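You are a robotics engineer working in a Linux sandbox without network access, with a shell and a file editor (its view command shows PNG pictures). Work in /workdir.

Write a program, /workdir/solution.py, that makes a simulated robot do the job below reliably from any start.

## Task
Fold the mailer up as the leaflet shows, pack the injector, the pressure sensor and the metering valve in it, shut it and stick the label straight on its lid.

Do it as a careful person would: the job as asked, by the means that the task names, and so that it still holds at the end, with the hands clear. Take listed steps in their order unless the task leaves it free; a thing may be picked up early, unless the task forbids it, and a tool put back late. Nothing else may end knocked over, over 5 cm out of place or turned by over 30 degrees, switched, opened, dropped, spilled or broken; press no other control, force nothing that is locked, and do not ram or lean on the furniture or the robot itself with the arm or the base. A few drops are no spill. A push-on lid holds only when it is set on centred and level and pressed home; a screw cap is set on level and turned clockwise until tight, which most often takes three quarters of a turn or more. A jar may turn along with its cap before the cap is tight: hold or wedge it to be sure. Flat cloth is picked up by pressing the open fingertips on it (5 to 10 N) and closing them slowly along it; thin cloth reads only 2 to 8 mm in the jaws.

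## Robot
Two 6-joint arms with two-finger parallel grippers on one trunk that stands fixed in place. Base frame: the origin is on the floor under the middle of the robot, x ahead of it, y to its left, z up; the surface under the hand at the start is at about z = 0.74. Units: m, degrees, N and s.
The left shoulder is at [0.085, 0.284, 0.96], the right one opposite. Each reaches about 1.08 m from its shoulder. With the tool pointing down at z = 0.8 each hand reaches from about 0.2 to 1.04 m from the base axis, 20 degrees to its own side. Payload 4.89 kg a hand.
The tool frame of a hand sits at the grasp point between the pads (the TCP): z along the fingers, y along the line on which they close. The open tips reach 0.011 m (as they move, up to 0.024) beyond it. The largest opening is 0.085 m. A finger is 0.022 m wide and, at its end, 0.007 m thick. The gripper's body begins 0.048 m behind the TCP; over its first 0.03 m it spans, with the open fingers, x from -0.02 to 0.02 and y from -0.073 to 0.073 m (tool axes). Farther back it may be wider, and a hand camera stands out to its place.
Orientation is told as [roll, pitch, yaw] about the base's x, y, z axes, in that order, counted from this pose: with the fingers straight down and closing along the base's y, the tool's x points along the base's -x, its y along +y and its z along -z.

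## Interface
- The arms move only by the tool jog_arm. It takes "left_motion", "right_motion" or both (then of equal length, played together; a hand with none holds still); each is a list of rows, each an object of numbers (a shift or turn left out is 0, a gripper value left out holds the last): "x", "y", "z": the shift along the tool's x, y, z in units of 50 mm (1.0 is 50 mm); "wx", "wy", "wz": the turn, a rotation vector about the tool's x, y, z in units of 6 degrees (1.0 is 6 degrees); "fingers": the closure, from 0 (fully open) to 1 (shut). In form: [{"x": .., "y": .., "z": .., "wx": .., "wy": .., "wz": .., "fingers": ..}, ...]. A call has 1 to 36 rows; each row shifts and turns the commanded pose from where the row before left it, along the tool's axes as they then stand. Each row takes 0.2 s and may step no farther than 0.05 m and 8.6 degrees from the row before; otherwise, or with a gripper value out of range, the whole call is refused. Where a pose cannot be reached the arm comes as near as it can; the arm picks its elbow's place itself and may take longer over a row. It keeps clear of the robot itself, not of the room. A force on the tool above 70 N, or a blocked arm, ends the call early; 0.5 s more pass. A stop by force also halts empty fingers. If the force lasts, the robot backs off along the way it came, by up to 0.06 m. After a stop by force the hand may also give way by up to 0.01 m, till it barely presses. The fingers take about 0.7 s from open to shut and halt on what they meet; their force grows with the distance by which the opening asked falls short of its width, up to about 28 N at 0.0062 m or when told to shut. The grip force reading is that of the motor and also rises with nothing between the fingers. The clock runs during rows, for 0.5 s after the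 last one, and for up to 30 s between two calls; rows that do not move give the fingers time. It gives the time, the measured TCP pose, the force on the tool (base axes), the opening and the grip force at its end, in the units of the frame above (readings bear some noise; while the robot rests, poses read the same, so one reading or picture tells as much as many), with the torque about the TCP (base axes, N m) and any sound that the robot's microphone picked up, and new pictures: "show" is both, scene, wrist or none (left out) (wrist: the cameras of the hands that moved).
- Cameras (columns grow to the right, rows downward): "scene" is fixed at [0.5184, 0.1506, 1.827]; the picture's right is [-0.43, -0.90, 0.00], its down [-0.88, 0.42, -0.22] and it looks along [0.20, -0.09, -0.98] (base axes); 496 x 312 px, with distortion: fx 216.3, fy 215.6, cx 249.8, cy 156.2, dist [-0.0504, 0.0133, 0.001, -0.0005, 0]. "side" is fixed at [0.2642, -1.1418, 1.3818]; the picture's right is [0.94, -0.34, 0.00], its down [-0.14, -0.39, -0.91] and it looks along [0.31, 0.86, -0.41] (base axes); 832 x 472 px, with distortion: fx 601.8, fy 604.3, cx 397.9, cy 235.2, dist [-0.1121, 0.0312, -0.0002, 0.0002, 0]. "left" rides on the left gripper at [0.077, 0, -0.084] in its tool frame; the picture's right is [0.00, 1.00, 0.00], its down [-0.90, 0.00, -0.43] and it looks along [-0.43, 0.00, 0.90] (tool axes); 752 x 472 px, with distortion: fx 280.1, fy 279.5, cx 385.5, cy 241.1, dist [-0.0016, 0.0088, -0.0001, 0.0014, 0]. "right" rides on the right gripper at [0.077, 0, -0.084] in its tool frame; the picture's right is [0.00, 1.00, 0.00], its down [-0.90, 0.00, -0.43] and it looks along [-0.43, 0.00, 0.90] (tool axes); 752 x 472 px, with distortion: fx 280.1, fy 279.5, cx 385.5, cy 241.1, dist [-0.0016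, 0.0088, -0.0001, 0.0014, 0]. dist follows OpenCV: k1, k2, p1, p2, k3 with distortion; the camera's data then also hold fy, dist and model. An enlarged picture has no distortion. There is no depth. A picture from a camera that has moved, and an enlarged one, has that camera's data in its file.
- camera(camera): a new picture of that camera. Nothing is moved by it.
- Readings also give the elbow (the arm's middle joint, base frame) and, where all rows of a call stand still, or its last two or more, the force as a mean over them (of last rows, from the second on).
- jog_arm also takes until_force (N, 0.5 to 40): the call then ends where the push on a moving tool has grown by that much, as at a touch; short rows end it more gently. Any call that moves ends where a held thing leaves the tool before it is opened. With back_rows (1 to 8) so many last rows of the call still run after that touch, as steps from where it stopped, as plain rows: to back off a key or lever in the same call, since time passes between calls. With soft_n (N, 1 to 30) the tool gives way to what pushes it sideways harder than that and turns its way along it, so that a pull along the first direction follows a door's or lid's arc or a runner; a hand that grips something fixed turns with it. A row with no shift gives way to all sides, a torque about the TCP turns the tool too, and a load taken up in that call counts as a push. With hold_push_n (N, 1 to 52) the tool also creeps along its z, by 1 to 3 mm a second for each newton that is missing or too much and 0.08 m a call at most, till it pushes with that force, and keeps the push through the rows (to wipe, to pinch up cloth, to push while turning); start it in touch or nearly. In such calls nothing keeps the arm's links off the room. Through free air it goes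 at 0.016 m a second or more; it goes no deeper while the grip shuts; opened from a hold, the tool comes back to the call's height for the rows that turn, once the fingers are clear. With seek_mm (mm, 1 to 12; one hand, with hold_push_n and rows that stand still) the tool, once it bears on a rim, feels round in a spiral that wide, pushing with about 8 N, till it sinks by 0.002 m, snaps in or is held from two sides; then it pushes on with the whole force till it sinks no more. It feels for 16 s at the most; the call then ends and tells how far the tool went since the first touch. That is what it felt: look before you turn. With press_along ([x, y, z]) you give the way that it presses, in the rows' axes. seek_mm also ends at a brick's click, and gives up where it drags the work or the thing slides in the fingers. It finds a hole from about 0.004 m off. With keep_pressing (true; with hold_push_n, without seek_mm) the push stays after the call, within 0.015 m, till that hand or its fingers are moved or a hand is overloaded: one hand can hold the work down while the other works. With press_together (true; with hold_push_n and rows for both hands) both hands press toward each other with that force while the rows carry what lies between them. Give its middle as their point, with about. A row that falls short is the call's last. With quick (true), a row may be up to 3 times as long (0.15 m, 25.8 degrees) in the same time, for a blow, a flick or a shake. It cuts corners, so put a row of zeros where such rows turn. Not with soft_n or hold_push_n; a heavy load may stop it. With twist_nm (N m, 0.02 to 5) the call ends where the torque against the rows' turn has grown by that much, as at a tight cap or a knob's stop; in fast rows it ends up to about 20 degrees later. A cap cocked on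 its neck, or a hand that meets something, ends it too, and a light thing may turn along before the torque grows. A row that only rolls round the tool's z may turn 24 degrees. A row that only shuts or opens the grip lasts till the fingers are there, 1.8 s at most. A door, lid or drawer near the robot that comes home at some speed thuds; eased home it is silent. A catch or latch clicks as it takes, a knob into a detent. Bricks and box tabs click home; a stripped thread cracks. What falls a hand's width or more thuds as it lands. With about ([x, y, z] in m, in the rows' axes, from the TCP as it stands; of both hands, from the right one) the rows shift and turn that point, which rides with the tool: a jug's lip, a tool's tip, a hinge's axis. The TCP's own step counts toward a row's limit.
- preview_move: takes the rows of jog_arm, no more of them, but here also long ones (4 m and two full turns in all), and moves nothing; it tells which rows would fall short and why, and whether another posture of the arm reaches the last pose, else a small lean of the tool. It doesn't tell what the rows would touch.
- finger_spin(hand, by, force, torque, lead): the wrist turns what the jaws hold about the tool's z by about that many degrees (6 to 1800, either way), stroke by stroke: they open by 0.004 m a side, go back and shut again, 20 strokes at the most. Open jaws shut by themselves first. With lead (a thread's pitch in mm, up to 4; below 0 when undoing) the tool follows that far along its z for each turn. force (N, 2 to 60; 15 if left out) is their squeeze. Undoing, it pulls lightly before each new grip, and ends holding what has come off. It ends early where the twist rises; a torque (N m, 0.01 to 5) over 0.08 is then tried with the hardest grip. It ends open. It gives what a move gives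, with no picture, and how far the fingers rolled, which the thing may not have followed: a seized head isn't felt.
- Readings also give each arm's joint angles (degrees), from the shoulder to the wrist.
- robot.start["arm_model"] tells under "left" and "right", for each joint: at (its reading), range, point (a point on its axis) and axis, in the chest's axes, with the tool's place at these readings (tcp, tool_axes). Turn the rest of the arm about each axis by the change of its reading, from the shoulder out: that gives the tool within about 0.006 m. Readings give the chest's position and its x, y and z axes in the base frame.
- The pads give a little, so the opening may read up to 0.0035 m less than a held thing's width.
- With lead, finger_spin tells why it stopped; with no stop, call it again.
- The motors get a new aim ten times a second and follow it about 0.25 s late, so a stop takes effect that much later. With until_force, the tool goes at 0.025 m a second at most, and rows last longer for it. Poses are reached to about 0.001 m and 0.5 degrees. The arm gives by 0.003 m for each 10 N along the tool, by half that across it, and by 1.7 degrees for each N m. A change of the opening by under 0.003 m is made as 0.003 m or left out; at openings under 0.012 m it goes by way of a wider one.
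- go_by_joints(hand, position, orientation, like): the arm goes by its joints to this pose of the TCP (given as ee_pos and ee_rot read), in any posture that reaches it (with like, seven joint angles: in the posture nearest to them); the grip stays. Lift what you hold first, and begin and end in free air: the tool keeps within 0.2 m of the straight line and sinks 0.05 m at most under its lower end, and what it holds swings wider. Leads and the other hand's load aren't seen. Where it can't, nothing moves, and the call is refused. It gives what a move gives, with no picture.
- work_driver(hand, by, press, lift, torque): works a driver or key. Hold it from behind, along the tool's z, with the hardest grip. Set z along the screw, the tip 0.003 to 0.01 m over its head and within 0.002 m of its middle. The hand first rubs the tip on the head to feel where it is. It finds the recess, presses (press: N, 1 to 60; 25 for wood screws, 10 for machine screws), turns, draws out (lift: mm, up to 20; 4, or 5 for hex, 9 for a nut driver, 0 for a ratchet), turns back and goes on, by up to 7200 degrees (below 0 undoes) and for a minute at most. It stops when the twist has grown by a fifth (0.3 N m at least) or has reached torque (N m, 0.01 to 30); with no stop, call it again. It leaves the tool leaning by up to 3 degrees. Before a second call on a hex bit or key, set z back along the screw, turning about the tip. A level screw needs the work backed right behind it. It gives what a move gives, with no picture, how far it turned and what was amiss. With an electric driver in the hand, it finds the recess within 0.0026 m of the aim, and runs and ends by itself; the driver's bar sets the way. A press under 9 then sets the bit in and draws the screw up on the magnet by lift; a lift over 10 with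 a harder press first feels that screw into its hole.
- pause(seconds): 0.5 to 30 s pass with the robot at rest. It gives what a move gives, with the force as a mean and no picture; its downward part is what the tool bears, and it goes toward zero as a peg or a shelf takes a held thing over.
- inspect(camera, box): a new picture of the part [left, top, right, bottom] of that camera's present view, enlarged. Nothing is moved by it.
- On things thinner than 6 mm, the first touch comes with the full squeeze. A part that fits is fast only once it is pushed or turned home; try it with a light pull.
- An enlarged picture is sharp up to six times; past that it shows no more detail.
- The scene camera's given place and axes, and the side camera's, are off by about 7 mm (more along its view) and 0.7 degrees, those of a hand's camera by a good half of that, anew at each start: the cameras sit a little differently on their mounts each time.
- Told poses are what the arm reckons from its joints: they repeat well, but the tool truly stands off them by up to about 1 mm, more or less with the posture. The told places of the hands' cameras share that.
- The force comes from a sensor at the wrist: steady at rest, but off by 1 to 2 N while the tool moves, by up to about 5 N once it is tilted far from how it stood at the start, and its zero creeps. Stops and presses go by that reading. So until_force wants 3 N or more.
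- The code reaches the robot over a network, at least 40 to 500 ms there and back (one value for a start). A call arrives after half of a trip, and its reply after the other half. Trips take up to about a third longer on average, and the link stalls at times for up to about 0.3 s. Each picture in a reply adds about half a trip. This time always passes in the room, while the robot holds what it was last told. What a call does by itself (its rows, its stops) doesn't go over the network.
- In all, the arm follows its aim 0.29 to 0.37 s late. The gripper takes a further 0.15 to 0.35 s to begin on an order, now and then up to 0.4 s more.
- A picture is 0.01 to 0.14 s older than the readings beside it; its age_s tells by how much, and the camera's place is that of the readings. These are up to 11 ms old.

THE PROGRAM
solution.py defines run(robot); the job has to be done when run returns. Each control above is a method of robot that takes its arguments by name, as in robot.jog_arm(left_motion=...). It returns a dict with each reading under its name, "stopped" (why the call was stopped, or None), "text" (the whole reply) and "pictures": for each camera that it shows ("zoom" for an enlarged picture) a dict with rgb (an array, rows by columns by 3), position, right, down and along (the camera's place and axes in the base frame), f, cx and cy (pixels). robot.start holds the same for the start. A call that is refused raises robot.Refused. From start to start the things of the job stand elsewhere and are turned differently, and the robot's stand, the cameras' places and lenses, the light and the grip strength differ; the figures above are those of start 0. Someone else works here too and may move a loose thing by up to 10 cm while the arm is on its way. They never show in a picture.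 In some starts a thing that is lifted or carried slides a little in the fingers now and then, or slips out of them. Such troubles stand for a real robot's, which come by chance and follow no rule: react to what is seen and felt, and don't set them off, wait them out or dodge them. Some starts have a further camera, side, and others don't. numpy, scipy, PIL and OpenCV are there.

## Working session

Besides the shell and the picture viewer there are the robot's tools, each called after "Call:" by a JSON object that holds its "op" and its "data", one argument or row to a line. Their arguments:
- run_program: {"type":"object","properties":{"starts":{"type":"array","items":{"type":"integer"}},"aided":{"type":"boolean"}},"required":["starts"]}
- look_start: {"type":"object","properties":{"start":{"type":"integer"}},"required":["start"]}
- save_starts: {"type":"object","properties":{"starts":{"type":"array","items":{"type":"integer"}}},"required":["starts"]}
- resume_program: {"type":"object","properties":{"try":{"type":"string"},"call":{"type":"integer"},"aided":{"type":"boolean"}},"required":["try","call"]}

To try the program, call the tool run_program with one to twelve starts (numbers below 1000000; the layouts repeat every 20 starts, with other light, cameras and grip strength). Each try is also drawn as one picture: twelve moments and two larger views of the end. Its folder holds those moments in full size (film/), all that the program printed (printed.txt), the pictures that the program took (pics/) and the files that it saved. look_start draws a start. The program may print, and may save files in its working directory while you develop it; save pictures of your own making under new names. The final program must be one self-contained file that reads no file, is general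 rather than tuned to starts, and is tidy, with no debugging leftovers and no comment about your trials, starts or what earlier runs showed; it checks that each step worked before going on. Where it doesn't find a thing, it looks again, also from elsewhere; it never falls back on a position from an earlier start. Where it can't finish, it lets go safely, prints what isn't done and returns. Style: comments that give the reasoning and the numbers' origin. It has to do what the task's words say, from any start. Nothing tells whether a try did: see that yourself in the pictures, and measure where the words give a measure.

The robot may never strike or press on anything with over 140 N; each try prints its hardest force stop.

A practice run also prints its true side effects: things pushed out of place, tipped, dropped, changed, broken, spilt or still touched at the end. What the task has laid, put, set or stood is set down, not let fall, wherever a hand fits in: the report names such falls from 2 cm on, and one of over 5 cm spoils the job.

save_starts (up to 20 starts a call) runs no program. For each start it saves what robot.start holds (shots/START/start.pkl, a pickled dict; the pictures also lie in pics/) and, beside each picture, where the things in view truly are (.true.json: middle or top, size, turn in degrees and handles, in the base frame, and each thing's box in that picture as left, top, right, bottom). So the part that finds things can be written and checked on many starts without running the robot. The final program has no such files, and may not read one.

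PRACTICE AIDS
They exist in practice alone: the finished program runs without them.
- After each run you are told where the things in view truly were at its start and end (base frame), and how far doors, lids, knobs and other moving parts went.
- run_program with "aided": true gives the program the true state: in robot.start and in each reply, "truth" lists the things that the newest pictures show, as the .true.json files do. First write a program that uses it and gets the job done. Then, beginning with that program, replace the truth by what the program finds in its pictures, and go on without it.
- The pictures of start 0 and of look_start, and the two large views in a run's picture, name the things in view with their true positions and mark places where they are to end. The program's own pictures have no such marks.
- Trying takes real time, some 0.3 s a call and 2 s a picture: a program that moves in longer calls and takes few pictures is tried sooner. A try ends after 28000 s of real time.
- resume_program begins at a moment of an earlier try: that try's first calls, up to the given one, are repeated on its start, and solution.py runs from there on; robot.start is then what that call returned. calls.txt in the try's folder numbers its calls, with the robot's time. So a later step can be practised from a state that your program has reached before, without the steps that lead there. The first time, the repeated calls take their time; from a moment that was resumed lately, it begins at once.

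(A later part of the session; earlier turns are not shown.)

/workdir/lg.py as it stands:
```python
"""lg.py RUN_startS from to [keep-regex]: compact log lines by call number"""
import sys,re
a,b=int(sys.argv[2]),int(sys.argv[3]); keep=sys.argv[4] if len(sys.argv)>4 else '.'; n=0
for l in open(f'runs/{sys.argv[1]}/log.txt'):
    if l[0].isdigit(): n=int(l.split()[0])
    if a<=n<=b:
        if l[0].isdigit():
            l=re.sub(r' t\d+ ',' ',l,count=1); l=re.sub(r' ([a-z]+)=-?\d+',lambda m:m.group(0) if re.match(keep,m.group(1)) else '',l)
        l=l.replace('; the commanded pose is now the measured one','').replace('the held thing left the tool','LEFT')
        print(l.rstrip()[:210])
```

Call:
{"op": "run_program", "data": {
  "starts": [8,11,12,13,15,16,17,18,19],
  "aided": true
}}

```text
start 8: the program ran to its end; ended at 572 s after 307 calls; force stops 0; side effects: none; picture: runs/060_start8/film.png
truly, at the start (base frame, m): mailer middle [0.639, -0.018, 0.741], turned -82.0 degrees; injector middle [0.644, 0.333, 0.75], turned -81.0 degrees; mailer inside top [0.643, -0.017, 0.743], turned -82.0 degrees; pressure sensor middle [0.721, 0.245, 0.752], turned -123.0 degrees; metering valve middle [0.812, 0.368, 0.751], turned -17.0 degrees; label middle [0.838, -0.39, 0.816], turned -50.0 degrees; mailer right front ear middle [0.583, -0.148, 0.741], turned to -0.0 degrees (shut 90.0, open 0.0); mailer front wall middle [0.565, -0.029, 0.741], turned to 0.0 degrees (shut 90.0, open 0.0); mailer right outer wall middle [0.658, -0.147, 0.741], turned to -0.0 degrees (shut 90.0, open 0.0); mailer right wall top middle [0.662, -0.176, 0.741], turned to 0.0 degrees (shut 90.0, open 0.0); mailer right inner wall middle [0.666, -0.205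, 0.741], turned to 0.0 degrees (shut 90.0, open 0.0); mailer left inner wall middle [0.612, 0.169, 0.741], turned to 0.0 degrees (shut 90.0, open 0.0); mailer right back ear middle [0.73, -0.127, 0.741], turned to 0.0 degrees (shut 90.0, open 0.0); mailer left wall top middle [0.617, 0.14, 0.741], turned to -0.0 degrees (shut 90.0, open 0.0); mailer back wall middle [0.714, -0.007, 0.741], turned to -0.0 degrees (shut 90.0, open 0.0); mailer left front ear middle [0.549, 0.091, 0.741], turned to -0.0 degrees (shut 90.0, open 0.0)
truly, at the end (base frame, m): mailer middle [0.557, -0.061, 0.741], turned -89.0 degrees; injector middle [0.543, -0.051, 0.753], turned 91.0 degrees; mailer inside top [0.561, -0.061, 0.743], turned -89.0 degrees; pressure sensor middle [0.577, -0.005, 0.755], turned 89.0 degrees; metering valve middle [0.578, -0.111, 0.754], turned 90.0 degrees; label middle [0.837, -0.389, 0.815], turned -51.0 degrees; label feeder middle [0.879, -0.356, 0.777], turned -50.0 degrees; mailer left wall top middle [0.554, 0.039, 0.794], turned to 92.7 degrees (shut 90.0, open 0.0); mailer left lid wing middle [0.555, 0.031, 0.773], turned to 90.1 degrees (shut 90.0, open 0.0); mailer left front ear middle [0.526, 0.038, 0.767], turned to 89.4 degrees (shut 90.0, open 0.0); mailer left outer wall middle [0.554, 0.043, 0.768], turned to 89.5 degrees (shut 90.0, open 0.0); mailer left inner wall middle [0.554, 0.035, 0.768], turned to 86.5 degrees (shut 90.0, open 0.0); mailer lid middle [0.557, -0.061, 0.792], turned to 91.4 degrees (shut 90.0, open 0.0); mailer left back ear middle [0.582, 0.04, 0.766], turned to 89.4 degrees (shut 90.0, open 0.0); mailer front wall middle [0.507, -0.062, 0.768], turned to 89.2 degrees (shut 90.0, open 0.0); mailer tuck flap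 middle [0.51, -0.062, 0.767], turned to 88.1 degrees (shut 90.0, open 0.0)
truly, parts that move: mailer right front ear turns from 90 (shut) to 0 (open) degrees: -0 at the start, -6.9 to 172 on the way, 89.4 at the end; mailer front wall turns from 90 (shut) to 0 (open) degrees: 0 at the start, -0.2 to 138.8 on the way, 89.2 at the end; mailer right outer wall turns from 90 (shut) to 0 (open) degrees: -0 at the start, -0 to 102.8 on the way, 89.5 at the end; mailer right wall top turns from 90 (shut) to 0 (open) degrees: 0 at the start, -0.1 to 94.8 on the way, 93.7 at the end; mailer right inner wall turns from 90 (shut) to 0 (open) degrees: 0 at the start, 0 to 110.1 on the way, 85.5 at the end; mailer left inner wall turns from 90 (shut) to 0 (open) degrees: 0 at the start, 0 to 109 on the way, 86.5 at the end; mailer right back ear turns from 90 (shut) to 0 (open) degrees: 0 at the start, -0.9 to 172 on the way, 89.4 at the end; mailer left wall top turns from 90 (shut) to 0 (open) degrees: -0 at the start, -0.1 to 94.6 on the way, 92.7 at the end
Could not stick on the label: the label would not peel off. Not done: stick on the label

start 11: the program ran to its end; ended at 673 s after 363 calls; force stops 0; side effects: none; picture: runs/060_start11/film.png
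truly, at the start (base frame, m): mailer middle [0.785, -0.094, 0.741], turned -72.0 degrees; injector middle [0.653, 0.339, 0.75], turned -101.0 degrees; mailer inside top [0.789, -0.092, 0.743], turned -72.0 degrees; pressure sensor middle [0.778, 0.246, 0.752], turned -69.0 degrees; metering valve middle [0.664, 0.196, 0.751], turned 161.0 degrees; label middle [0.908, -0.316, 0.816], turned -75.0 degrees; mailer right front ear middle [0.753, -0.232, 0.741], turned to -0.0 degrees (shut 90.0, open 0.0); mailer right wall top middle [0.835, -0.245, 0.741], turned to 0.0 degrees (shut 90.0, open 0.0); mailer right inner wall middle [0.844, -0.273, 0.741], turned to 0.0 degrees (shut 90.0, open 0.0); mailer right outer wall middle [0.826, -0.217, 0.741], turned to -0.0 degrees (shut 90.0, open 0.0); mailer front wall middle [0.714, -0.117, 0.741], turned to 0.0 degrees (shut 90.0, open 0.0); label feeder middle [0.959, -0.302, 0.777], turned -75.0 degrees; mailer right back ear middle [0.893, -0.185, 0.741], turned to 0.0 degrees (shut 90.0, open 0.0); mailer left inner wall middle [0.726, 0.086, 0.741], turned to 0.0 degrees (shut 90.0, open 0.0)
truly, at the end (base frame, m): mailer middle [0.606, -0.056, 0.741], turned -89.0 degrees; injector middle [0.593, -0.051, 0.753], turned 92.0 degrees; mailer inside top [0.61, -0.056, 0.743], turned -89.0 degrees; pressure sensor middle [0.624, -0.005, 0.755], turned 90.0 degrees; metering valve middle [0.628, -0.1, 0.754], turned 86.0 degrees; label middle [0.908, -0.316, 0.815], turned -75.0 degrees; label feeder middle [0.959, -0.302, 0.777], turned -75.0 degrees; mailer left wall top middle [0.604, 0.044, 0.794], turned to 93.2 degrees (shut 90.0, open 0.0); mailer left lid wing middle [0.605, 0.036, 0.773], turned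 to 89.6 degrees (shut 90.0, open 0.0); mailer left front ear middle [0.576, 0.043, 0.767], turned to 89.4 degrees (shut 90.0, open 0.0); mailer left outer wall middle [0.604, 0.047, 0.768], turned to 89.5 degrees (shut 90.0, open 0.0); mailer left inner wall middle [0.604, 0.04, 0.768], turned to 86.0 degrees (shut 90.0, open 0.0); mailer lid middle [0.606, -0.056, 0.792], turned to 91.4 degrees (shut 90.0, open 0.0); mailer left back ear middle [0.631, 0.044, 0.766], turned to 89.4 degrees (shut 90.0, open 0.0); mailer front wall middle [0.557, -0.057, 0.768], turned to 89.2 degrees (shut 90.0, open 0.0); mailer tuck flap middle [0.56, -0.057, 0.767], turned to 88.1 degrees (shut 90.0, open 0.0)
truly, parts that move: mailer right front ear turns from 90 (shut) to 0 (open) degrees: -0 at the start, -8.7 to 172 on the way, 89.4 at the end; mailer right wall top turns from 90 (shut) to 0 (open) degrees: 0 at the start, -0.1 to 98.1 on the way, 93.8 at the end; mailer right inner wall turns from 90 (shut) to 0 (open) degrees: 0 at the start, 0 to 108.4 on the way, 85.4 at the end; mailer right outer wall turns from 90 (shut) to 0 (open) degrees: -0 at the start, -0 to 102.9 on the way, 89.5 at the end; mailer front wall turns from 90 (shut) to 0 (open) degrees: 0 at the start, -0.2 to 139.7 on the way, 89.2 at the end; mailer right back ear turns from 90 (shut) to 0 (open) degrees: 0 at the start, -0.9 to 172 on the way, 89.4 at the end; mailer left inner wall turns from 90 (shut) to 0 (open) degrees: 0 at the start, 0 to 109 on the way, 86 at the end; mailer left lid wing turns from 90 (shut) to 0 (open) degrees: 0 at the start, -1.4 to 172 on the way, 89.6 at the end
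Could not stick on the label: the label would not peel off. Not done: stick on the label

start 12: the program ran to its end; ended at 707 s after 351 calls; force stops 0; side effects: none; picture: runs/060_start12/film.png
truly, at the start (base frame, m): mailer middle [0.704, 0.031, 0.741], turned 43.0 degrees; injector middle [0.565, 0.34, 0.75], turned -97.0 degrees; mailer inside top [0.701, 0.034, 0.743], turned 43.0 degrees; pressure sensor middle [0.739, 0.373, 0.752], turned -105.0 degrees; metering valve middle [0.797, 0.271, 0.751], turned 0.0 degrees; label middle [0.685, -0.26, 0.816], turned -87.0 degrees; mailer left inner wall middle [0.565, -0.097, 0.741], turned to 0.0 degrees (shut 90.0, open 0.0); mailer right lid wing middle [0.684, 0.217, 0.741], turned to 0.0 degrees (shut 90.0, open 0.0); mailer left wall top middle [0.587, -0.077, 0.741], turned to -0.0 degrees (shut 90.0, open 0.0); mailer tuck flap middle [0.555, 0.193, 0.741], turned to -0.0 degrees (shut 90.0, open 0.0); mailer left outer wall middle [0.609, -0.057, 0.741], turned to -0.0 degrees (shut 90.0, open 0.0); mailer left front ear middle [0.665, -0.105, 0.741], turned to -0.0 degrees (shut 90.0, open 0.0); label feeder middle [0.738, -0.257, 0.777], turned -87.0 degrees; mailer left back ear middle [0.565, 0.004, 0.741], turned to 0.0 degrees (shut 90.0, open 0.0); mailer lid middle [0.603, 0.141, 0.741], turned to -0.0 degrees (shut 90.0, open 0.0); mailer right back ear middle [0.743, 0.168, 0.741], turned to 0.0 degrees (shut 90.0, open 0.0)
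truly, at the end (base frame, m): mailer middle [0.56, 0.102, 0.741], turned -87.0 degrees; injector middle [0.543, 0.11, 0.753], turned 93.0 degrees; mailer inside top [0.564, 0.103, 0.743], turned -87.0 degrees; pressure sensor middle [0.574, 0.158, 0.755], turned 92.0 degrees; metering valve middle [0.582, 0.055, 0.754], turned 92.0 degrees; label middle [0.685, -0.26, 0.815], turned -88.0 degrees; label feeder middle [0.738, -0.257, 0.777], turned -87.0 degrees; mailer left wall top middle [0.555, 0.202, 0.794], turned to 93.4 degrees (shut 90.0, open 0.0); mailer left lid wing middle [0.557, 0.195, 0.773], turned to 89.2 degrees (shut 90.0, open 0.0); mailer left front ear middle [0.527, 0.201, 0.767], turned to 89.4 degrees (shut 90.0, open 0.0); mailer left outer wall middle [0.555, 0.206, 0.768], turned to 89.5 degrees (shut 90.0, open 0.0); mailer left inner wall middle [0.555, 0.199, 0.768], turned to 85.8 degrees (shut 90.0, open 0.0); mailer lid middle [0.56, 0.102, 0.792], turned to 91.3 degrees (shut 90.0, open 0.0); mailer left back ear middle [0.583, 0.204, 0.766], turned to 89.4 degrees (shut 90.0, open 0.0); mailer front wall middle [0.51, 0.1, 0.768], turned to 89.2 degrees (shut 90.0, open 0.0); mailer tuck flap middle [0.513, 0.1, 0.767], turned to 88.2 degrees (shut 90.0, open 0.0)
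truly, parts that move: mailer left inner wall turns from 90 (shut) to 0 (open) degrees: 0 at the start, 0 to 109.1 on the way, 85.8 at the end; mailer right lid wing turns from 90 (shut) to 0 (open) degrees: 0 at the start, 0 to 172 on the way, 93.3 at the end; mailer left wall top turns from 90 (shut) to 0 (open) degrees: -0 at the start, -0.1 to 94.1 on the way, 93.4 at the end; mailer tuck flap turns from 90 (shut) to 0 (open) degrees: -0 at the start, -0 to 125.4 on the way, 88.2 at the end; mailer left outer wall turns from 90 (shut) to 0 (open) degrees: -0 at the start, -0 to 102 on the way, 89.5 at the end; mailer left front ear turns from 90 (shut) to 0 (open) degrees: -0 at the start, -7.9 to 172 on the way, 89.4 at the end; mailer left back ear turns from 90 (shut) to 0 (open) degrees: 0 at the start, -4.4 to 172 on the way, 89.4 at the end; mailer lid turns from 90 (shut) to 0 (open) degrees: -0 at the start, -63.7 to 91.3 on the way, 91.3 at the end
Could not stick on the label: the label would not peel off. Not done: stick on the label

start 13: the program ran to its end; ended at 647 s after 344 calls; force stops 0; side effects: none; picture: runs/060_start13/film.png
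truly, at the start (base frame, m): mailer middle [0.711, -0.031, 0.741], turned -92.0 degrees; injector middle [0.682, 0.235, 0.75], turned -104.0 degrees; mailer inside top [0.715, -0.032, 0.743], turned -92.0 degrees; pressure sensor middle [0.836, 0.242, 0.752], turned -78.0 degrees; metering valve middle [0.601, 0.145, 0.751], turned 95.0 degrees; label middle [0.839, -0.427, 0.816], turned -119.0 degrees; mailer right front ear middle [0.633, -0.15, 0.741], turned to -0.0 degrees (shut 90.0, open 0.0); mailer right inner wall middle [0.704, -0.22, 0.741], turned to 0.0 degrees (shut 90.0, open 0.0); mailer right wall top middle [0.705, -0.191, 0.741], turned to 0.0 degrees (shut 90.0, open 0.0); mailer right outer wall middle [0.706, -0.161, 0.741], turned to -0.0 degrees (shut 90.0, open 0.0); mailer left front ear middle [0.642, 0.092, 0.741], turned to -0.0 degrees (shut 90.0, open 0.0); mailer left inner wall middle [0.719, 0.157, 0.741], turned to 0.0 degrees (shut 90.0, open 0.0); mailer front wall middle [0.636, -0.029, 0.741], turned to 0.0 degrees (shut 90.0, open 0.0); mailer left wall top middle [0.718, 0.128, 0.741], turned to -0.0 degrees (shut 90.0, open 0.0); mailer left outer wall middle [0.716, 0.098, 0.741], turned to -0.0 degrees (shut 90.0, open 0.0); mailer right back ear middle [0.781, -0.155, 0.741], turned to 0.0 degrees (shut 90.0, open 0.0)
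truly, at the end (base frame, m): mailer middle [0.609, -0.056, 0.741], turned -89.0 degrees; injector middle [0.595, -0.046, 0.753], turned 91.0 degrees; mailer inside top [0.613, -0.056, 0.743], turned -89.0 degrees; pressure sensor middle [0.632, 0.001, 0.754], turned 89.0 degrees; metering valve middle [0.632, -0.101, 0.754], turned 87.0 degrees; label middle [0.839, -0.427, 0.816], turned -119.0 degrees; label feeder middle [0.886, -0.453, 0.777], turned -119.0 degrees; mailer left wall top middle [0.608, 0.044, 0.794], turned to 93.3 degrees (shut 90.0, open 0.0); mailer left lid wing middle [0.609, 0.036, 0.773], turned to 89.1 degrees (shut 90.0, open 0.0); mailer left front ear middle [0.58, 0.043, 0.767], turned to 89.4 degrees (shut 90.0, open 0.0); mailer left outer wall middle [0.608, 0.047, 0.768], turned to 89.5 degrees (shut 90.0, open 0.0); mailer left inner wall middle [0.608, 0.04, 0.768], turned to 85.9 degrees (shut 90.0, open 0.0); mailer lid middle [0.61, -0.056, 0.792], turned to 91.4 degrees (shut 90.0, open 0.0); mailer left back ear middle [0.635, 0.044, 0.766], turned to 89.4 degrees (shut 90.0, open 0.0); mailer front wall middle [0.56, -0.057, 0.768], turned to 89.2 degrees (shut 90.0, open 0.0); mailer tuck flap middle [0.563, -0.057, 0.767], turned to 88.1 degrees (shut 90.0, open 0.0)
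truly, parts that move: mailer right front ear turns from 90 (shut) to 0 (open) degrees: -0 at the start, -8.9 to 172 on the way, 89.4 at the end; mailer right inner wall turns from 90 (shut) to 0 (open) degrees: 0 at the start, 0 to 109.7 on the way, 85.1 at the end; mailer right wall top turns from 90 (shut) to 0 (open) degrees: 0 at the start, -0.1 to 94.8 on the way, 94.1 at the end; mailer right outer wall turns from 90 (shut) to 0 (open) degrees: -0 at the start, -0 to 102.6 on the way, 89.5 at the end; mailer left front ear turns from 90 (shut) to 0 (open) degrees: -0 at the start, -9 to 172 on the way, 89.4 at the end; mailer left inner wall turns from 90 (shut) to 0 (open) degrees: 0 at the start, 0 to 109.1 on the way, 85.9 at the end; mailer front wall turns from 90 (shut) to 0 (open) degrees: 0 at the start, -0.1 to 139.8 on the way, 89.2 at the end; mailer left wall top turns from 90 (shut) to 0 (open) degrees: -0 at the start, -0.1 to 94 on the way, 93.3 at the end
Could not stick on the label: the label would not peel off. Not done: stick on the label

start 15: the program ran to its end; ended at 664 s after 325 calls; force stops 0; side effects: none; picture: runs/060_start15/film.png
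truly, at the start (base frame, m): mailer middle [0.694, -0.107, 0.741], turned -113.0 degrees; injector middle [0.678, 0.172, 0.75], turned -86.0 degrees; mailer inside top [0.697, -0.108, 0.743], turned -113.0 degrees; pressure sensor middle [0.77, 0.187, 0.752], turned -61.0 degrees; metering valve middle [0.632, 0.306, 0.751], turned 126.0 degrees; label middle [0.802, -0.405, 0.816], turned -76.0 degrees; mailer right outer wall middle [0.643, -0.226, 0.741], turned to -0.0 degrees (shut 90.0, open 0.0); mailer right wall top middle [0.631, -0.253, 0.741], turned to 0.0 degrees (shut 90.0, open 0.0); mailer right inner wall middle [0.619, -0.28, 0.741], turned to 0.0 degrees (shut 90.0, open 0.0); mailer right front ear middle [0.578, -0.189, 0.741], turned to -0.0 degrees (shut 90.0, open 0.0); mailer right back ear middle [0.714, -0.247, 0.741], turned to 0.0 degrees (shut 90.0, open 0.0); mailer front wall middle [0.625, -0.077, 0.741], turned to 0.0 degrees (shut 90.0, open 0.0); mailer right lid wing middle [0.788, -0.268, 0.741], turned to 0.0 degrees (shut 90.0, open 0.0); mailer back wall middle [0.763, -0.136, 0.741], turned to -0.0 degrees (shut 90.0, open 0.0); mailer lid middle [0.831, -0.165, 0.741], turned to -0.0 degrees (shut 90.0, open 0.0); mailer left front ear middle [0.673, 0.034, 0.741], turned to -0.0 degrees (shut 90.0, open 0.0)
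truly, at the end (base frame, m): mailer middle [0.609, -0.056, 0.741], turned -90.0 degrees; injector middle [0.593, -0.047, 0.753], turned 91.0 degrees; mailer inside top [0.613, -0.056, 0.743], turned -90.0 degrees; pressure sensor middle [0.626, -0.007, 0.755], turned 89.0 degrees; metering valve middle [0.63, -0.103, 0.754], turned 90.0 degrees; label middle [0.802, -0.405, 0.816], turned -77.0 degrees; label feeder middle [0.853, -0.393, 0.777], turned -77.0 degrees; mailer left wall top middle [0.609, 0.044, 0.794], turned to 92.1 degrees (shut 90.0, open 0.0); mailer left lid wing middle [0.61, 0.035, 0.773], turned to 93.2 degrees (shut 90.0, open 0.0); mailer left front ear middle [0.581, 0.044, 0.767], turned to 89.4 degrees (shut 90.0, open 0.0); mailer left outer wall middle [0.609, 0.047, 0.768], turned to 89.5 degrees (shut 90.0, open 0.0); mailer left inner wall middle [0.609, 0.04, 0.768], turned to 87.1 degrees (shut 90.0, open 0.0); mailer lid middle [0.61, -0.056, 0.792], turned to 91.5 degrees (shut 90.0, open 0.0); mailer left back ear middle [0.636, 0.044, 0.766], turned to 89.4 degrees (shut 90.0, open 0.0); mailer front wall middle [0.56, -0.056, 0.768], turned to 89.2 degrees (shut 90.0, open 0.0); mailer tuck flap middle [0.563, -0.056, 0.767], turned to 88.0 degrees (shut 90.0, open 0.0)
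truly, parts that move: mailer right outer wall turns from 90 (shut) to 0 (open) degrees: -0 at the start, -0 to 102.5 on the way, 89.5 at the end; mailer right wall top turns from 90 (shut) to 0 (open) degrees: 0 at the start, -0.1 to 94.3 on the way, 93.4 at the end; mailer right inner wall turns from 90 (shut) to 0 (open) degrees: 0 at the start, 0 to 109.8 on the way, 85.8 at the end; mailer right front ear turns from 90 (shut) to 0 (open) degrees: -0 at the start, -8.3 to 172 on the way, 89.4 at the end; mailer right back ear turns from 90 (shut) to 0 (open) degrees: 0 at the start, -0.8 to 172 on the way, 89.4 at the end; mailer front wall turns from 90 (shut) to 0 (open) degrees: 0 at the start, -0.1 to 139.5 on the way, 89.2 at the end; mailer right lid wing turns from 90 (shut) to 0 (open) degrees: 0 at the start, 0 to 172 on the way, 92.6 at the end; mailer back wall turns from 90 (shut) to 0 (open) degrees: -0 at the start, -0.1 to 138.2 on the way, 91.2 at the end
Could not stick on the label: the label would not peel off. Not done: stick on the label

start 16: the program ran to its end; ended at 633 s after 322 calls; force stops 0; side effects: none; picture: runs/060_start16/film.png
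truly, at the start (base frame, m): mailer middle [0.71, -0.089, 0.741], turned -109.0 degrees; injector middle [0.671, 0.235, 0.75], turned -82.0 degrees; mailer inside top [0.713, -0.09, 0.743], turned -109.0 degrees; pressure sensor middle [0.904, 0.253, 0.752], turned -110.0 degrees; metering valve middle [0.882, 0.156, 0.751], turned 82.0 degrees; label middle [0.854, -0.363, 0.816], turned -118.0 degrees; mailer right inner wall middle [0.649, -0.268, 0.741], turned to 0.0 degrees (shut 90.0, open 0.0); mailer right wall top middle [0.658, -0.24, 0.741], turned to 0.0 degrees (shut 90.0, open 0.0); mailer right outer wall middle [0.668, -0.212, 0.741], turned to -0.0 degrees (shut 90.0, open 0.0); mailer right front ear middle [0.601, -0.18, 0.741], turned to -0.0 degrees (shut 90.0, open 0.0); mailer right back ear middle [0.741, -0.227, 0.741], turned to 0.0 degrees (shut 90.0, open 0.0); mailer right lid wing middle [0.816, -0.242, 0.741], turned to 0.0 degrees (shut 90.0, open 0.0); mailer front wall middle [0.638, -0.065, 0.741], turned to 0.0 degrees (shut 90.0, open 0.0); mailer left front ear middle [0.678, 0.05, 0.741], turned to -0.0 degrees (shut 90.0, open 0.0); mailer back wall middle [0.781, -0.113, 0.741], turned to -0.0 degrees (shut 90.0, open 0.0); mailer left inner wall middle [0.77, 0.09, 0.741], turned to 0.0 degrees (shut 90.0, open 0.0)
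truly, at the end (base frame, m): mailer middle [0.654, -0.059, 0.741], turned -90.0 degrees; injector middle [0.634, -0.051, 0.753], turned 93.0 degrees; mailer inside top [0.658, -0.059, 0.743], turned -90.0 degrees; pressure sensor middle [0.674, -0.006, 0.755], turned 89.0 degrees; metering valve middle [0.677, -0.108, 0.754], turned 87.0 degrees; label middle [0.849, -0.36, 0.815], turned -118.0 degrees; mailer tuck flap middle [0.626, -0.059, 0.868], turned to 66.2 degrees (shut 90.0, open 0.0); mailer left lid wing middle [0.659, 0.032, 0.823], turned to 92.2 degrees (shut 90.0, open 0.0); label feeder middle [0.901, -0.388, 0.777], turned -118.0 degrees; mailer right lid wing middle [0.66, -0.151, 0.823], turned to 90.9 degrees (shut 90.0, open 0.0); mailer lid middle [0.676, -0.059, 0.833], turned to 34.1 degrees (shut 90.0, open 0.0); mailer left wall top middle [0.654, 0.041, 0.794], turned to 91.1 degrees (shut 90.0, open 0.0); mailer right wall top middle [0.655, -0.159, 0.794], turned to 89.3 degrees (shut 90.0, open 0.0); mailer right back ear middle [0.682, -0.159, 0.766], turned to 89.4 degrees (shut 90.0, open 0.0); mailer left front ear middle [0.626, 0.041, 0.767], turned to 89.4 degrees (shut 90.0, open 0.0); mailer left outer wall middle [0.654, 0.044, 0.768], turned to 89.5 degrees (shut 90.0, open 0.0)
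truly, parts that move: mailer right inner wall turns from 90 (shut) to 0 (open) degrees: 0 at the start, 0 to 108.9 on the way, 89.9 at the end; mailer right wall top turns from 90 (shut) to 0 (open) degrees: 0 at the start, -0.1 to 90.9 on the way, 89.3 at the end; mailer right outer wall turns from 90 (shut) to 0 (open) degrees: -0 at the start, -0 to 102.2 on the way, 89.5 at the end; mailer right front ear turns from 90 (shut) to 0 (open) degrees: -0 at the start, -8.5 to 172 on the way, 89.4 at the end; mailer right back ear turns from 90 (shut) to 0 (open) degrees: 0 at the start, -1.1 to 172 on the way, 89.4 at the end; mailer right lid wing turns from 90 (shut) to 0 (open) degrees: 0 at the start, 0 to 172 on the way, 90.9 at the end; mailer front wall turns from 90 (shut) to 0 (open) degrees: 0 at the start, -0.1 to 139.5 on the way, 89.3 at the end; mailer left front ear turns from 90 (shut) to 0 (open) degrees: -0 at the start, -8.5 to 171.9 on the way, 89.4 at the end
Could not stick on the label: the label would not peel off. Not done: stick on the label

start 17: the program ran to its end; ended at 607 s after 307 calls; force stops 0; side effects: none; picture: runs/060_start17/film.png
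truly, at the start (base frame, m): mailer middle [0.639, -0.056, 0.741], turned -97.0 degrees; injector middle [0.765, 0.185, 0.75], turned -59.0 degrees; mailer inside top [0.643, -0.057, 0.743], turned -97.0 degrees; pressure sensor middle [0.816, 0.325, 0.752], turned -98.0 degrees; metering valve middle [0.799, 0.412, 0.751], turned 101.0 degrees; label middle [0.783, -0.378, 0.816], turned -83.0 degrees; mailer right inner wall middle [0.615, -0.244, 0.741], turned to 0.0 degrees (shut 90.0, open 0.0); mailer right wall top middle [0.619, -0.215, 0.741], turned to 0.0 degrees (shut 90.0, open 0.0); mailer right outer wall middle [0.623, -0.185, 0.741], turned to -0.0 degrees (shut 90.0, open 0.0); mailer right back ear middle [0.697, -0.186, 0.741], turned to 0.0 degrees (shut 90.0, open 0.0); mailer right front ear middle [0.55, -0.167, 0.741], turned to -0.0 degrees (shut 90.0, open 0.0); label feeder middle [0.836, -0.372, 0.777], turned -83.0 degrees; mailer right lid wing middle [0.774, -0.185, 0.741], turned to 0.0 degrees (shut 90.0, open 0.0); mailer left inner wall middle [0.663, 0.131, 0.741], turned to 0.0 degrees (shut 90.0, open 0.0); mailer left wall top middle [0.659, 0.102, 0.741], turned to -0.0 degrees (shut 90.0, open 0.0); mailer back wall middle [0.714, -0.066, 0.741], turned to -0.0 degrees (shut 90.0, open 0.0)
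truly, at the end (base frame, m): mailer middle [0.608, -0.061, 0.741], turned -90.0 degrees; injector middle [0.592, -0.055, 0.753], turned 91.0 degrees; mailer inside top [0.612, -0.061, 0.743], turned -90.0 degrees; pressure sensor middle [0.627, -0.007, 0.755], turned 89.0 degrees; metering valve middle [0.63, -0.108, 0.754], turned 86.0 degrees; label middle [0.783, -0.378, 0.815], turned -84.0 degrees; label feeder middle [0.836, -0.372, 0.777], turned -83.0 degrees; mailer left wall top middle [0.608, 0.039, 0.794], turned to 93.3 degrees (shut 90.0, open 0.0); mailer left lid wing middle [0.609, 0.03, 0.773], turned to 91.8 degrees (shut 90.0, open 0.0); mailer left front ear middle [0.58, 0.039, 0.767], turned to 89.4 degrees (shut 90.0, open 0.0); mailer left outer wall middle [0.608, 0.042, 0.768], turned to 89.5 degrees (shut 90.0, open 0.0); mailer left inner wall middle [0.608, 0.035, 0.768], turned to 85.9 degrees (shut 90.0, open 0.0); mailer lid middle [0.608, -0.061, 0.792], turned to 91.4 degrees (shut 90.0, open 0.0); mailer left back ear middle [0.636, 0.039, 0.766], turned to 89.4 degrees (shut 90.0, open 0.0); mailer front wall middle [0.558, -0.061, 0.768], turned to 89.2 degrees (shut 90.0, open 0.0); mailer tuck flap middle [0.561, -0.061, 0.767], turned to 88.0 degrees (shut 90.0, open 0.0)
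truly, parts that move: mailer right inner wall turns from 90 (shut) to 0 (open) degrees: 0 at the start, 0 to 108.8 on the way, 85.1 at the end; mailer right wall top turns from 90 (shut) to 0 (open) degrees: 0 at the start, -0.1 to 95 on the way, 94.1 at the end; mailer right outer wall turns from 90 (shut) to 0 (open) degrees: -0 at the start, -0 to 102.2 on the way, 89.5 at the end; mailer right back ear turns from 90 (shut) to 0 (open) degrees: 0 at the start, -1 to 172 on the way, 89.4 at the end; mailer right front ear turns from 90 (shut) to 0 (open) degrees: -0 at the start, -9 to 172 on the way, 89.4 at the end; mailer right lid wing turns from 90 (shut) to 0 (open) degrees: 0 at the start, 0 to 172 on the way, 91.4 at the end; mailer left inner wall turns from 90 (shut) to 0 (open) degrees: 0 at the start, 0 to 109 on the way, 85.9 at the end; mailer left wall top turns from 90 (shut) to 0 (open) degrees: -0 at the start, -0.1 to 95.5 on the way, 93.3 at the end
Could not stick on the label: the label would not peel off. Not done: stick on the label

start 18: the program ran to its end; ended at 536 s after 284 calls; force stops 1, the hardest at 70 N; side effects: none; picture: runs/060_start18/film.png
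truly, at the start (base frame, m): mailer middle [0.79, -0.121, 0.742], turned -58.0 degrees; injector middle [0.702, 0.322, 0.75], turned -112.0 degrees; mailer inside top [0.794, -0.119, 0.743], turned -58.0 degrees; pressure sensor middle [0.792, 0.31, 0.752], turned -119.0 degrees; metering valve middle [0.888, 0.253, 0.751], turned -120.0 degrees; label middle [0.792, -0.368, 0.816], turned -105.0 degrees; mailer front wall middle [0.727, -0.161, 0.741], turned to 0.0 degrees (shut 90.0, open 0.0); mailer right front ear middle [0.792, -0.263, 0.741], turned to 0.0 degrees (shut 90.0, open 0.0); mailer left front ear middle [0.664, -0.057, 0.742], turned to -0.0 degrees (shut 90.0, open 0.0); mailer right outer wall middle [0.859, -0.231, 0.742], turned to 0.0 degrees (shut 90.0, open 0.0); label feeder middle [0.843, -0.381, 0.777], turned -105.0 degrees; mailer left inner wall middle [0.69, 0.039, 0.741], turned to 0.0 degrees (shut 90.0, open 0.0); mailer right wall top middle [0.875, -0.256, 0.742], turned to -0.0 degrees (shut 90.0, open 0.0); mailer left outer wall middle [0.722, -0.011, 0.742], turned to -0.0 degrees (shut 90.0, open 0.0); mailer left wall top middle [0.706, 0.015, 0.742], turned to 0.0 degrees (shut 90.0, open 0.0); mailer right inner wall middle [0.89, -0.281, 0.742], turned to -0.0 degrees (shut 90.0, open 0.0)
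truly, at the end (base frame, m): mailer middle [0.657, -0.057, 0.741], turned -89.0 degrees; injector middle [0.702, 0.322, 0.75], turned -112.0 degrees; mailer inside top [0.661, -0.057, 0.743], turned -89.0 degrees; pressure sensor middle [0.792, 0.31, 0.752], turned -119.0 degrees; metering valve middle [0.72, 0.196, 0.751], turned 110.0 degrees; label middle [0.792, -0.368, 0.816], turned -105.0 degrees; mailer right lid wing middle [0.721, -0.148, 0.844], turned to 90.5 degrees (shut 90.0, open 0.0); mailer tuck flap middle [0.749, -0.056, 0.891], turned to 69.1 degrees (shut 90.0, open 0.0); mailer right wall top middle [0.659, -0.158, 0.794], turned to 93.4 degrees (shut 90.0, open 0.0); mailer lid middle [0.734, -0.056, 0.833], turned to -35.5 degrees (shut 90.0, open 0.0); mailer right front ear middle [0.631, -0.158, 0.767], turned to 89.4 degrees (shut 90.0, open 0.0); mailer right outer wall middle [0.659, -0.161, 0.768], turned to 89.5 degrees (shut 90.0, open 0.0); mailer right inner wall middle [0.659, -0.154, 0.768], turned to 85.8 degrees (shut 90.0, open 0.0); mailer right back ear middle [0.687, -0.157, 0.767], turned to 89.4 degrees (shut 90.0, open 0.0); mailer front wall middle [0.608, -0.058, 0.768], turned to 89.1 degrees (shut 90.0, open 0.0); mailer left lid wing middle [0.717, 0.036, 0.844], turned to 89.4 degrees (shut 90.0, open 0.0)
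truly, parts that move: mailer front wall turns from 90 (shut) to 0 (open) degrees: 0 at the start, -0.1 to 139.5 on the way, 89.1 at the end; mailer right front ear turns from 90 (shut) to 0 (open) degrees: 0 at the start, -8.5 to 172 on the way, 89.4 at the end; mailer left front ear turns from 90 (shut) to 0 (open) degrees: -0 at the start, -8.5 to 172 on the way, 89.4 at the end; mailer right outer wall turns from 90 (shut) to 0 (open) degrees: 0 at the start, 0 to 102.8 on the way, 89.5 at the end; mailer left inner wall turns from 90 (shut) to 0 (open) degrees: 0 at the start, 0 to 109.1 on the way, 87.1 at the end; mailer right wall top turns from 90 (shut) to 0 (open) degrees: -0 at the start, -0.1 to 94.6 on the way, 93.4 at the end; mailer left outer wall turns from 90 (shut) to 0 (open) degrees: -0 at the start, -0 to 103.2 on the way, 89.5 at the end; mailer left wall top turns from 90 (shut) to 0 (open) degrees: 0 at the start, -0.1 to 94.5 on the way, 92.1 at the end
Could not pack the metering valve: it failed 5 times. Not done: pack the metering valve; pack the pressure sensor; pack the injector; shut the lid; stick on the label

start 19: the program ran to its end; ended at 666 s after 333 calls; force stops 0; side effects: none; picture: runs/060_start19/film.png
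truly, at the start (base frame, m): mailer middle [0.783, -0.128, 0.741], turned 18.0 degrees; injector middle [0.666, 0.23, 0.75], turned -113.0 degrees; mailer inside top [0.782, -0.124, 0.743], turned 18.0 degrees; pressure sensor middle [0.861, 0.262, 0.752], turned -58.0 degrees; metering valve middle [0.821, 0.158, 0.751], turned -120.0 degrees; label middle [0.84, -0.367, 0.816], turned -85.0 degrees; mailer left inner wall middle [0.603, -0.187, 0.741], turned to 0.0 degrees (shut 90.0, open 0.0); mailer left wall top middle [0.631, -0.178, 0.741], turned to -0.0 degrees (shut 90.0, open 0.0); mailer left outer wall middle [0.659, -0.169, 0.741], turned to -0.0 degrees (shut 90.0, open 0.0); mailer left front ear middle [0.691, -0.236, 0.741], turned to -0.0 degrees (shut 90.0, open 0.0); mailer left back ear middle [0.645, -0.096, 0.741], turned to 0.0 degrees (shut 90.0, open 0.0); mailer left lid wing middle [0.631, -0.02, 0.741], turned to 0.0 degrees (shut 90.0, open 0.0); mailer tuck flap middle [0.714, 0.081, 0.741], turned to -0.0 degrees (shut 90.0, open 0.0); mailer front wall middle [0.806, -0.2, 0.741], turned to 0.0 degrees (shut 90.0, open 0.0); mailer back wall middle [0.759, -0.056, 0.741], turned to -0.0 degrees (shut 90.0, open 0.0); mailer lid middle [0.736, 0.014, 0.741], turned to -0.0 degrees (shut 90.0, open 0.0)
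truly, at the end (base frame, m): mailer middle [0.606, -0.058, 0.741], turned -89.0 degrees; injector middle [0.592, -0.048, 0.753], turned 91.0 degrees; mailer inside top [0.61, -0.058, 0.743], turned -89.0 degrees; pressure sensor middle [0.626, -0.007, 0.755], turned 90.0 degrees; metering valve middle [0.629, -0.104, 0.754], turned 90.0 degrees; label middle [0.84, -0.367, 0.816], turned -85.0 degrees; label feeder middle [0.893, -0.362, 0.777], turned -85.0 degrees; mailer left wall top middle [0.604, 0.043, 0.794], turned to 92.7 degrees (shut 90.0, open 0.0); mailer left lid wing middle [0.605, 0.034, 0.773], turned to 90.1 degrees (shut 90.0, open 0.0); mailer left front ear middle [0.576, 0.042, 0.767], turned to 89.4 degrees (shut 90.0, open 0.0); mailer left outer wall middle [0.604, 0.046, 0.768], turned to 89.5 degrees (shut 90.0, open 0.0); mailer left inner wall middle [0.604, 0.039, 0.768], turned to 86.5 degrees (shut 90.0, open 0.0); mailer lid middle [0.607, -0.058, 0.792], turned to 91.4 degrees (shut 90.0, open 0.0); mailer left back ear middle [0.631, 0.043, 0.766], turned to 89.4 degrees (shut 90.0, open 0.0); mailer front wall middle [0.557, -0.059, 0.768], turned to 89.2 degrees (shut 90.0, open 0.0); mailer tuck flap middle [0.56, -0.059, 0.767], turned to 88.1 degrees (shut 90.0, open 0.0)
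truly, parts that move: mailer left inner wall turns from 90 (shut) to 0 (open) degrees: 0 at the start, 0 to 109.2 on the way, 86.5 at the end; mailer left wall top turns from 90 (shut) to 0 (open) degrees: -0 at the start, -0.1 to 94.7 on the way, 92.7 at the end; mailer left outer wall turns from 90 (shut) to 0 (open) degrees: -0 at the start, -0 to 102.4 on the way, 89.5 at the end; mailer left front ear turns from 90 (shut) to 0 (open) degrees: -0 at the start, -7.7 to 172 on the way, 89.4 at the end; mailer left back ear turns from 90 (shut) to 0 (open) degrees: 0 at the start, -5 to 171 on the way, 89.4 at the end; mailer left lid wing turns from 90 (shut) to 0 (open) degrees: 0 at the start, -0.9 to 166.5 on the way, 90.1 at the end; mailer tuck flap turns from 90 (shut) to 0 (open) degrees: -0 at the start, -0 to 125 on the way, 88.1 at the end; mailer front wall turns from 90 (shut) to 0 (open) degrees: 0 at the start, -0.1 to 139.1 on the way, 89.2 at the end
Could not stick on the label: the label would not peel off. Not done: stick on the label
```

```bash
cd /workdir; for s in 8 11 12 13 15 16 17 19; do grep -E 'take_label\+8|take_label\+7' runs/060_start$s/log.txt | cut -c1-175 | sed -E 's/ (l[a-z]+|r[a-z]+|[bft][wf])=-?[0-9]+//g' | head -4 | cut -c1-150; done; echo; n=$(grep -E '=== step 16' runs/060_start16/log.txt | awk '{print $8}'); python3 lg.py 060_start16 $n $((n+30)) 'lid|tf|.lw' | cut -c1-160
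```

```text
286 take_label+7 t525 l[-1,-1,0]e2g0 R[-3,0,1]e1g0 (557 -61 -89 t0) 
287 take_label+8 t527 l[0,1,0]e2g0 R[-2,1,1]e21g0 (557 -61 -89 t0) ['stopped in row 5 (right hand): the force on t
293 take_label+7 t542 l[0,1,-1]e0g0 R[-1,2,2]e1g0 (557 -61 -89 t0) 
294 take_label+8 t544 l[0,1,0]e0g0 R[-4,0,1]e24g0 (557 -61 -89 t0) ['stopped in row 4 (right hand): the force on t
342 take_label+7 t626 l[1,0,0]e1g0 R[0,3,-2]e0g0 (606 -56 -89 t0) 
343 take_label+8 t627 l[1,0,1]e1g0 R[2,4,-2]e22g0 (606 -56 -89 t0) ['stopped in row 4 (right hand): the force on t
349 take_label+7 t643 l[1,0,0]e0g0 R[2,3,1]e1g0 (606 -56 -89 t0) 
350 take_label+8 t645 l[1,0,1]e0g0 R[2,1,-4]e24g0 (606 -56 -89 t0) ['stopped in row 6 (right hand): the force on t
330 take_label+7 t657 l[1,-2,-1]e0g0 R[1,0,0]e1g0 (560 102 -87 t0) 
331 take_label+8 t658 l[2,-2,-1]e0g0 R[2,-2,-1]e22g0 (560 102 -87 t0) ['stopped in row 4 (right hand): the force o
337 take_label+7 t675 l[1,-1,-1]e0g0 R[5,1,1]e1g0 (560 102 -87 t0) 
338 take_label+8 t677 l[1,-1,-1]e0g0 R[1,0,-3]e24g0 (560 102 -87 t0) ['stopped in row 5 (right hand): the force on
323 take_label+7 t599 l[1,1,0]e1g0 R[0,1,-3]e1g0 (609 -56 -89 t0) 
324 take_label+8 t600 l[1,1,0]e1g0 R[0,3,-12]e23g0 (609 -56 -89 t0) ['stopped in row 4 (right hand): the force on 
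330 take_label+7 t617 l[0,1,0]e0g0 R[0,0,-3]e0g0 (609 -56 -89 t0) 
331 take_label+8 t618 l[1,1,0]e0g0 R[-1,2,-10]e23g1 (609 -56 -89 t0) ['stopped in row 5 (right hand): the force on
304 take_label+7 t614 l[0,-1,0]e1g0 R[5,0,3]e3g0 (609 -56 -90 t0) 
305 take_label+8 t616 l[0,-1,0]e1g0 R[3,0,-2]e25g0 (609 -56 -90 t0) ['stopped in row 5 (right hand): the force on 
311 take_label+7 t632 l[0,-1,1]e0g0 R[2,-1,1]e1g0 (609 -56 -90 t0) 
312 take_label+8 t634 l[0,-1,1]e0g0 R[1,-2,-2]e23g0 (609 -56 -90 t0) ['stopped in row 4 (right hand): the force on
301 take_label+7 t583 l[0,1,-1]e1g0 R[-4,0,1]e2g0 (654 -59 -90 t0) 
302 take_label+8 t584 l[1,1,-1]e1g0 R[-3,0,0]e23g0 (654 -59 -90 t0) ['stopped in row 5 (right hand): the force on
308 take_label+7 t601 l[0,0,0]e0g0 R[-4,0,1]e1g0 (654 -59 -90 t0) 
309 take_label+8 t603 l[1,0,-1]e0g0 R[-1,-1,0]e19g0 (654 -59 -90 t0) ['stopped in row 4 (right hand): the force o
286 take_label+7 t558 l[2,1,0]e1g0 R[2,1,2]e1g0 (608 -61 -90 t0) 
287 take_label+8 t560 l[2,1,1]e1g0 R[4,-1,-1]e24g0 (608 -61 -90 t0) ['stopped in row 5 (right hand): the force on 
293 take_label+7 t576 l[2,1,1]e0g0 R[0,0,-1]e1g0 (608 -61 -90 t0) 
294 take_label+8 t578 l[2,1,1]e0g0 R[1,0,-1]e22g0 (608 -61 -90 t0) ['stopped in row 4 (right hand): the force on t
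312 take_label+7 t617 l[0,-2,1]e1g0 R[3,-3,2]e1g0 (606 -58 -89 t0) 
313 take_label+8 t619 l[0,-2,1]e1g0 R[1,-3,2]e22g0 (606 -58 -89 t0) ['stopped in row 4 (right hand): the force on 
319 take_label+7 t635 l[0,-2,1]e0g0 R[4,-3,4]e2g0 (606 -58 -89 t0) 
320 take_label+8 t637 l[0,-2,1]e0g0 R[2,-3,0]e25g0 (606 -58 -89 t0) ['stopped in row 5 (right hand): the force on 

280 steady+3 L[0,0,-1]e1g0 r[-1,0,1]e0g24 llw=86 lid=-33 tf=66 (655 -58 -90 t0)
281 steady+4 L[-2,1,8]e5g0 r[-1,0,1]e0g24 llw=86 lid=-33 tf=66 (655 -58 -90 t0)
282 steady+5 L[-7,0,25]e4g0 r[0,0,1]e1g24 llw=86 lid=-33 tf=66 (655 -58 -90 t0)
283 look+6 l[-7,0,25]e4g0 R[-1,0,1]e1g24 llw=86 lid=-33 tf=66 (655 -58 -90 t0)
LOOK [284] n172 (655.0 -59.6 -89.8) err x+0.0 y-1.6 yaw+0.2
285 shut_lid+17 l[-6,1,25]e4g0 R[1,0,3]e2g81 llw=94 lid=46 rlw=91 tf=66 (655 -58 -90 t0)
286 shut_lid+19 l[-6,1,25]e4g0 R[-2,-1,3]e2g37 llw=95 lid=48 rlw=91 tf=84 (655 -58 -90 t0)
287 shut_lid+20 l[-6,1,24]e4g0 R[-4,0,5]e4g25 llw=95 lid=54 rlw=91 tf=117 (655 -58 -90 t0)
288 shut_lid+21 l[-6,1,24]e4g0 R[-5,1,4]e3g30 llw=98 lid=67 rlw=91 tf=111 (655 -58 -90 t0)
289 shut_lid+22 l[-3,4,23]e4g0 R[4,0,21]e12g58 llw=100 lid=81 rlw=91 tf=97 (655 -58 -90 t0)
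290 shut_lid+23 l[-4,2,24]e4g0 R[-1,0,0]e1g55 llw=97 lid=71 tf=102 (655 -58 -90 t0)
291 look+6 l[-4,2,24]e4g0 R[-1,0,1]e1g55 llw=97 lid=70 tf=102 (655 -58 -90 t0)
LOOK [292] n156 (654.9 -59.7 -89.8) err lid+21.5 tf-14.4 x-0.1 y-1.7 yaw+0.2
=== step 17 stick on the label call 292 t=565
293 release+2 L[0,1,-1]e12g0 r[-1,0,1]e1g55 llw=97 lid=38 tf=66 (655 -58 -90 t0)
294 release+2 L[0,0,-1]e1g0 r[-1,0,1]e1g55 llw=92 lid=34 rlw=91 tf=66 (654 -59 -90 t0)
295 look+6 L[1,0,0]e1g0 R[-1,0,1]e1g55 llw=92 lid=34 rlw=91 tf=66 (654 -59 -90 t0)
LOOK [296, 297] n140 (655.2 -59.8 -89.7) err lid+57.9 tf+21.8 x+1.2 y-0.8 yaw+0.3
298 see_label+4 l[1,1,-1]e1g0 R[0,0,0]e1g85 llw=92 lid=34 tf=66 (654 -59 -90 t0)
PART label 0.65 port 1 [ 854. -364.] -118 truth [-1.1 -0.3] 0 tilt 0 z 76
300 take_label+6 l[1,0,-1]e1g0 R[0,-1,1]e1g30 llw=92 lid=34 tf=66 (654 -59 -90 t0)
301 take_label+7 l[0,1,-1]e1g0 R[-4,0,1]e2g0 llw=92 lid=34 tf=66 (654 -59 -90 t0)
302 take_label+8 l[1,1,-1]e1g0 R[-3,0,0]e23g0 llw=92 lid=34 tf=66 (654 -59 -90 t0) ['stopped in row 5 (right hand): the force on the tool changed by as much as 
303 take_label+11 l[1,0,-1]e0g0 R[0,-1,1]e1g12 llw=92 lid=34 tf=66 (654 -59 -90 t0)
304 take_label+12 l[1,1,0]e0g0 R[0,-1,1]e2g30 llw=92 lid=34 rlw=91 tf=66 (654 -59 -90 t0)
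305 see_label+4 l[1,1,0]e0g0 R[0,0,0]e2g85 llw=92 lid=34 tf=66 (654 -59 -90 t0)
PART label 0.66 port 1 [ 853. -364.] -118 truth [-1.4  0.1] 0 tilt 0 z 75
307 take_label+6 l[1,0,-1]e0g0 R[0,-2,1]e1g30 llw=92 lid=34 tf=66 (654 -59 -90 t0)
308 take_label+7 l[0,0,0]e0g0 R[-4,0,1]e1g0 llw=92 lid=34 tf=66 (654 -59 -90 t0)
309 take_label+8 l[1,0,-1]e0g0 R[-1,-1,0]e19g0 llw=92 lid=34 tf=66 (654 -59 -90 t0) ['stopped in row 4 (right hand): the force on the tool changed by as much as
```

```bash
cd /workdir && grep -E '===|PART|#' runs/060_start18/log.txt | cut -c1-130 | grep -v '# try' | awk '/step 2 /{skip=1} /step 13 /{skip=0} !skip' | head -48
```

```text
=== step 0 find everything call 0 t=0
PART injector 0.77 port 1 [695. 324.] -112 truth [-0.7  7.3] 0 tilt 12 z 10
PART pressure sensor 0.70 port 1 [792. 310.] -120 truth [-0.4  0.4] 2 tilt 8 z 12
PART metering valve 0.69 port 1 [888. 253.] -120 truth [-0.1 -0.1] 0 tilt 0 z 11
PART label 0.62 port 1 [ 791. -367.] -104 truth [0.3 1.2] -0 tilt 0 z 76
# edge 570 598.7 left 570.0 leaflet [1035.   82.    0.] -88
=== step 1 bring the blank to the table's edge call 17 t=29
# goal [614. -50.   0.] off [ 71. 176.   0.] route 18 way ['metering valve']
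PART injector 0.53 port 1 [701. 322.] -112 truth [-0.6  0.9] -0 tilt 12 z 10
PART pressure sensor 0.69 port 1 [792. 315.] -119 truth [4.2 2.5] 0 tilt 8 z 12
PART metering valve 0.74 port 1 [888. 253.] -122 truth [0.3 0.2] 2 tilt 0 z 11
PART injector 0.79 port 1 [695. 325.] -112 truth [0.4 7.3] 0 tilt 12 z 10
PART pressure sensor 0.70 port 1 [792. 310.] -120 truth [-0.4  0.4] 1 tilt 8 z 12
PART metering valve 0.65 port 1 [897. 265.] -120 truth [-0.2  1.1] 0 tilt 0 z 11
# goal [614. -50.   0.] off [ 71. 176.   0.] route 18 way []
# stroke 18 {-1: (-185, 25, 0), 1: (122, 70, 0)}
# goal [614. -50.   0.] off [20. 40.  0.] route 5 way []
# stroke 5 {-1: (-185, 25, 0), 1: (185, 25, 0)}
# goal [614. -50.   0.] off [5. 8. 0.] route 1 way []
# stroke 1 {-1: (-185, 25, 0), 1: (185, 25, 0)}
# goal [614. -50.   0.] off [1. 2. 0.] route 1 way []
=== step 13 pack the metering valve call 218 t=426
PART injector 0.51 port 1 [703. 325.] -121 truth [2.8 0.5] 9 tilt 12 z 10
PART pressure sensor 0.74 port 1 [791. 314.] -119 truth [3.3 3. ] 0 tilt 8 z 12
PART metering valve 0.73 port 1 [896. 266.] -119 truth [0.  1.7] -1 tilt 0 z 11
# SLIP or miss metering valve
PART injector 0.75 port 1 [695. 325.] -112 truth [0.4 7.3] 0 tilt 12 z 10
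PART pressure sensor 0.72 port 1 [791. 309.] -120 truth [-0.8  0.4] 1 tilt 8 z 12
PART metering valve 0.59 port 1 [723. 197.] 116 truth [-0.1  1.7] -5 tilt 0 z 11
PART injector 0.60 port 1 [695. 324.] -111 truth [-0.6  7.3] -1 tilt 12 z 10
PART pressure sensor 0.73 port 1 [794. 314.] -120 truth [4.4 0.1] 1 tilt 8 z 12
PART metering valve 0.83 port 1 [722. 194.] 110 truth [ 1.7 -0.1] 0 tilt 0 z 11
# SLIP or miss metering valve
PART injector 0.77 port 1 [696. 325.] -112 truth [0.6 6.8] 0 tilt 12 z 10
PART pressure sensor 0.72 port 1 [791. 310.] -120 truth [-0.5  0.5] 1 tilt 8 z 12
PART metering valve 0.60 port 1 [722. 196.] 114 truth [0.8 1.3] -4 tilt 0 z 11
PART injector 0.62 port 1 [695. 324.] -111 truth [-0.6  7.4] -1 tilt 12 z 10
PART pressure sensor 0.73 port 1 [794. 314.] -120 truth [4.8 0.4] 1 tilt 8 z 12
PART metering valve 0.85 port 1 [721. 194.] 110 truth [ 1.7 -0.2] 0 tilt 0 z 11
# SLIP or miss metering valve
PART injector 0.78 port 1 [696. 325.] -112 truth [0.6 6.8] 0 tilt 12 z 10
PART pressure sensor 0.72 port 1 [791. 310.] -119 truth [-0.4  0.7] 0 tilt 8 z 12
PART metering valve 0.55 port 1 [722. 196.] 114 truth [0.3 1.5] -4 tilt 0 z 11
PART injector 0.61 port 1 [695. 324.] -111 truth [-0.6  7.4] -1 tilt 12 z 10
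PART pressure sensor 0.72 port 1 [795. 314.] -121 truth [ 4.6 -0.3] 2 tilt 8 z 12
PART metering valve 0.83 port 1 [721. 194.] 110 truth [ 1.7 -0.3] 0 tilt 0 z 11
# SLIP or miss metering valve
PART injector 0.79 port 1 [695. 325.] -112 truth [0.4 7.3] 0 tilt 12 z 10
```

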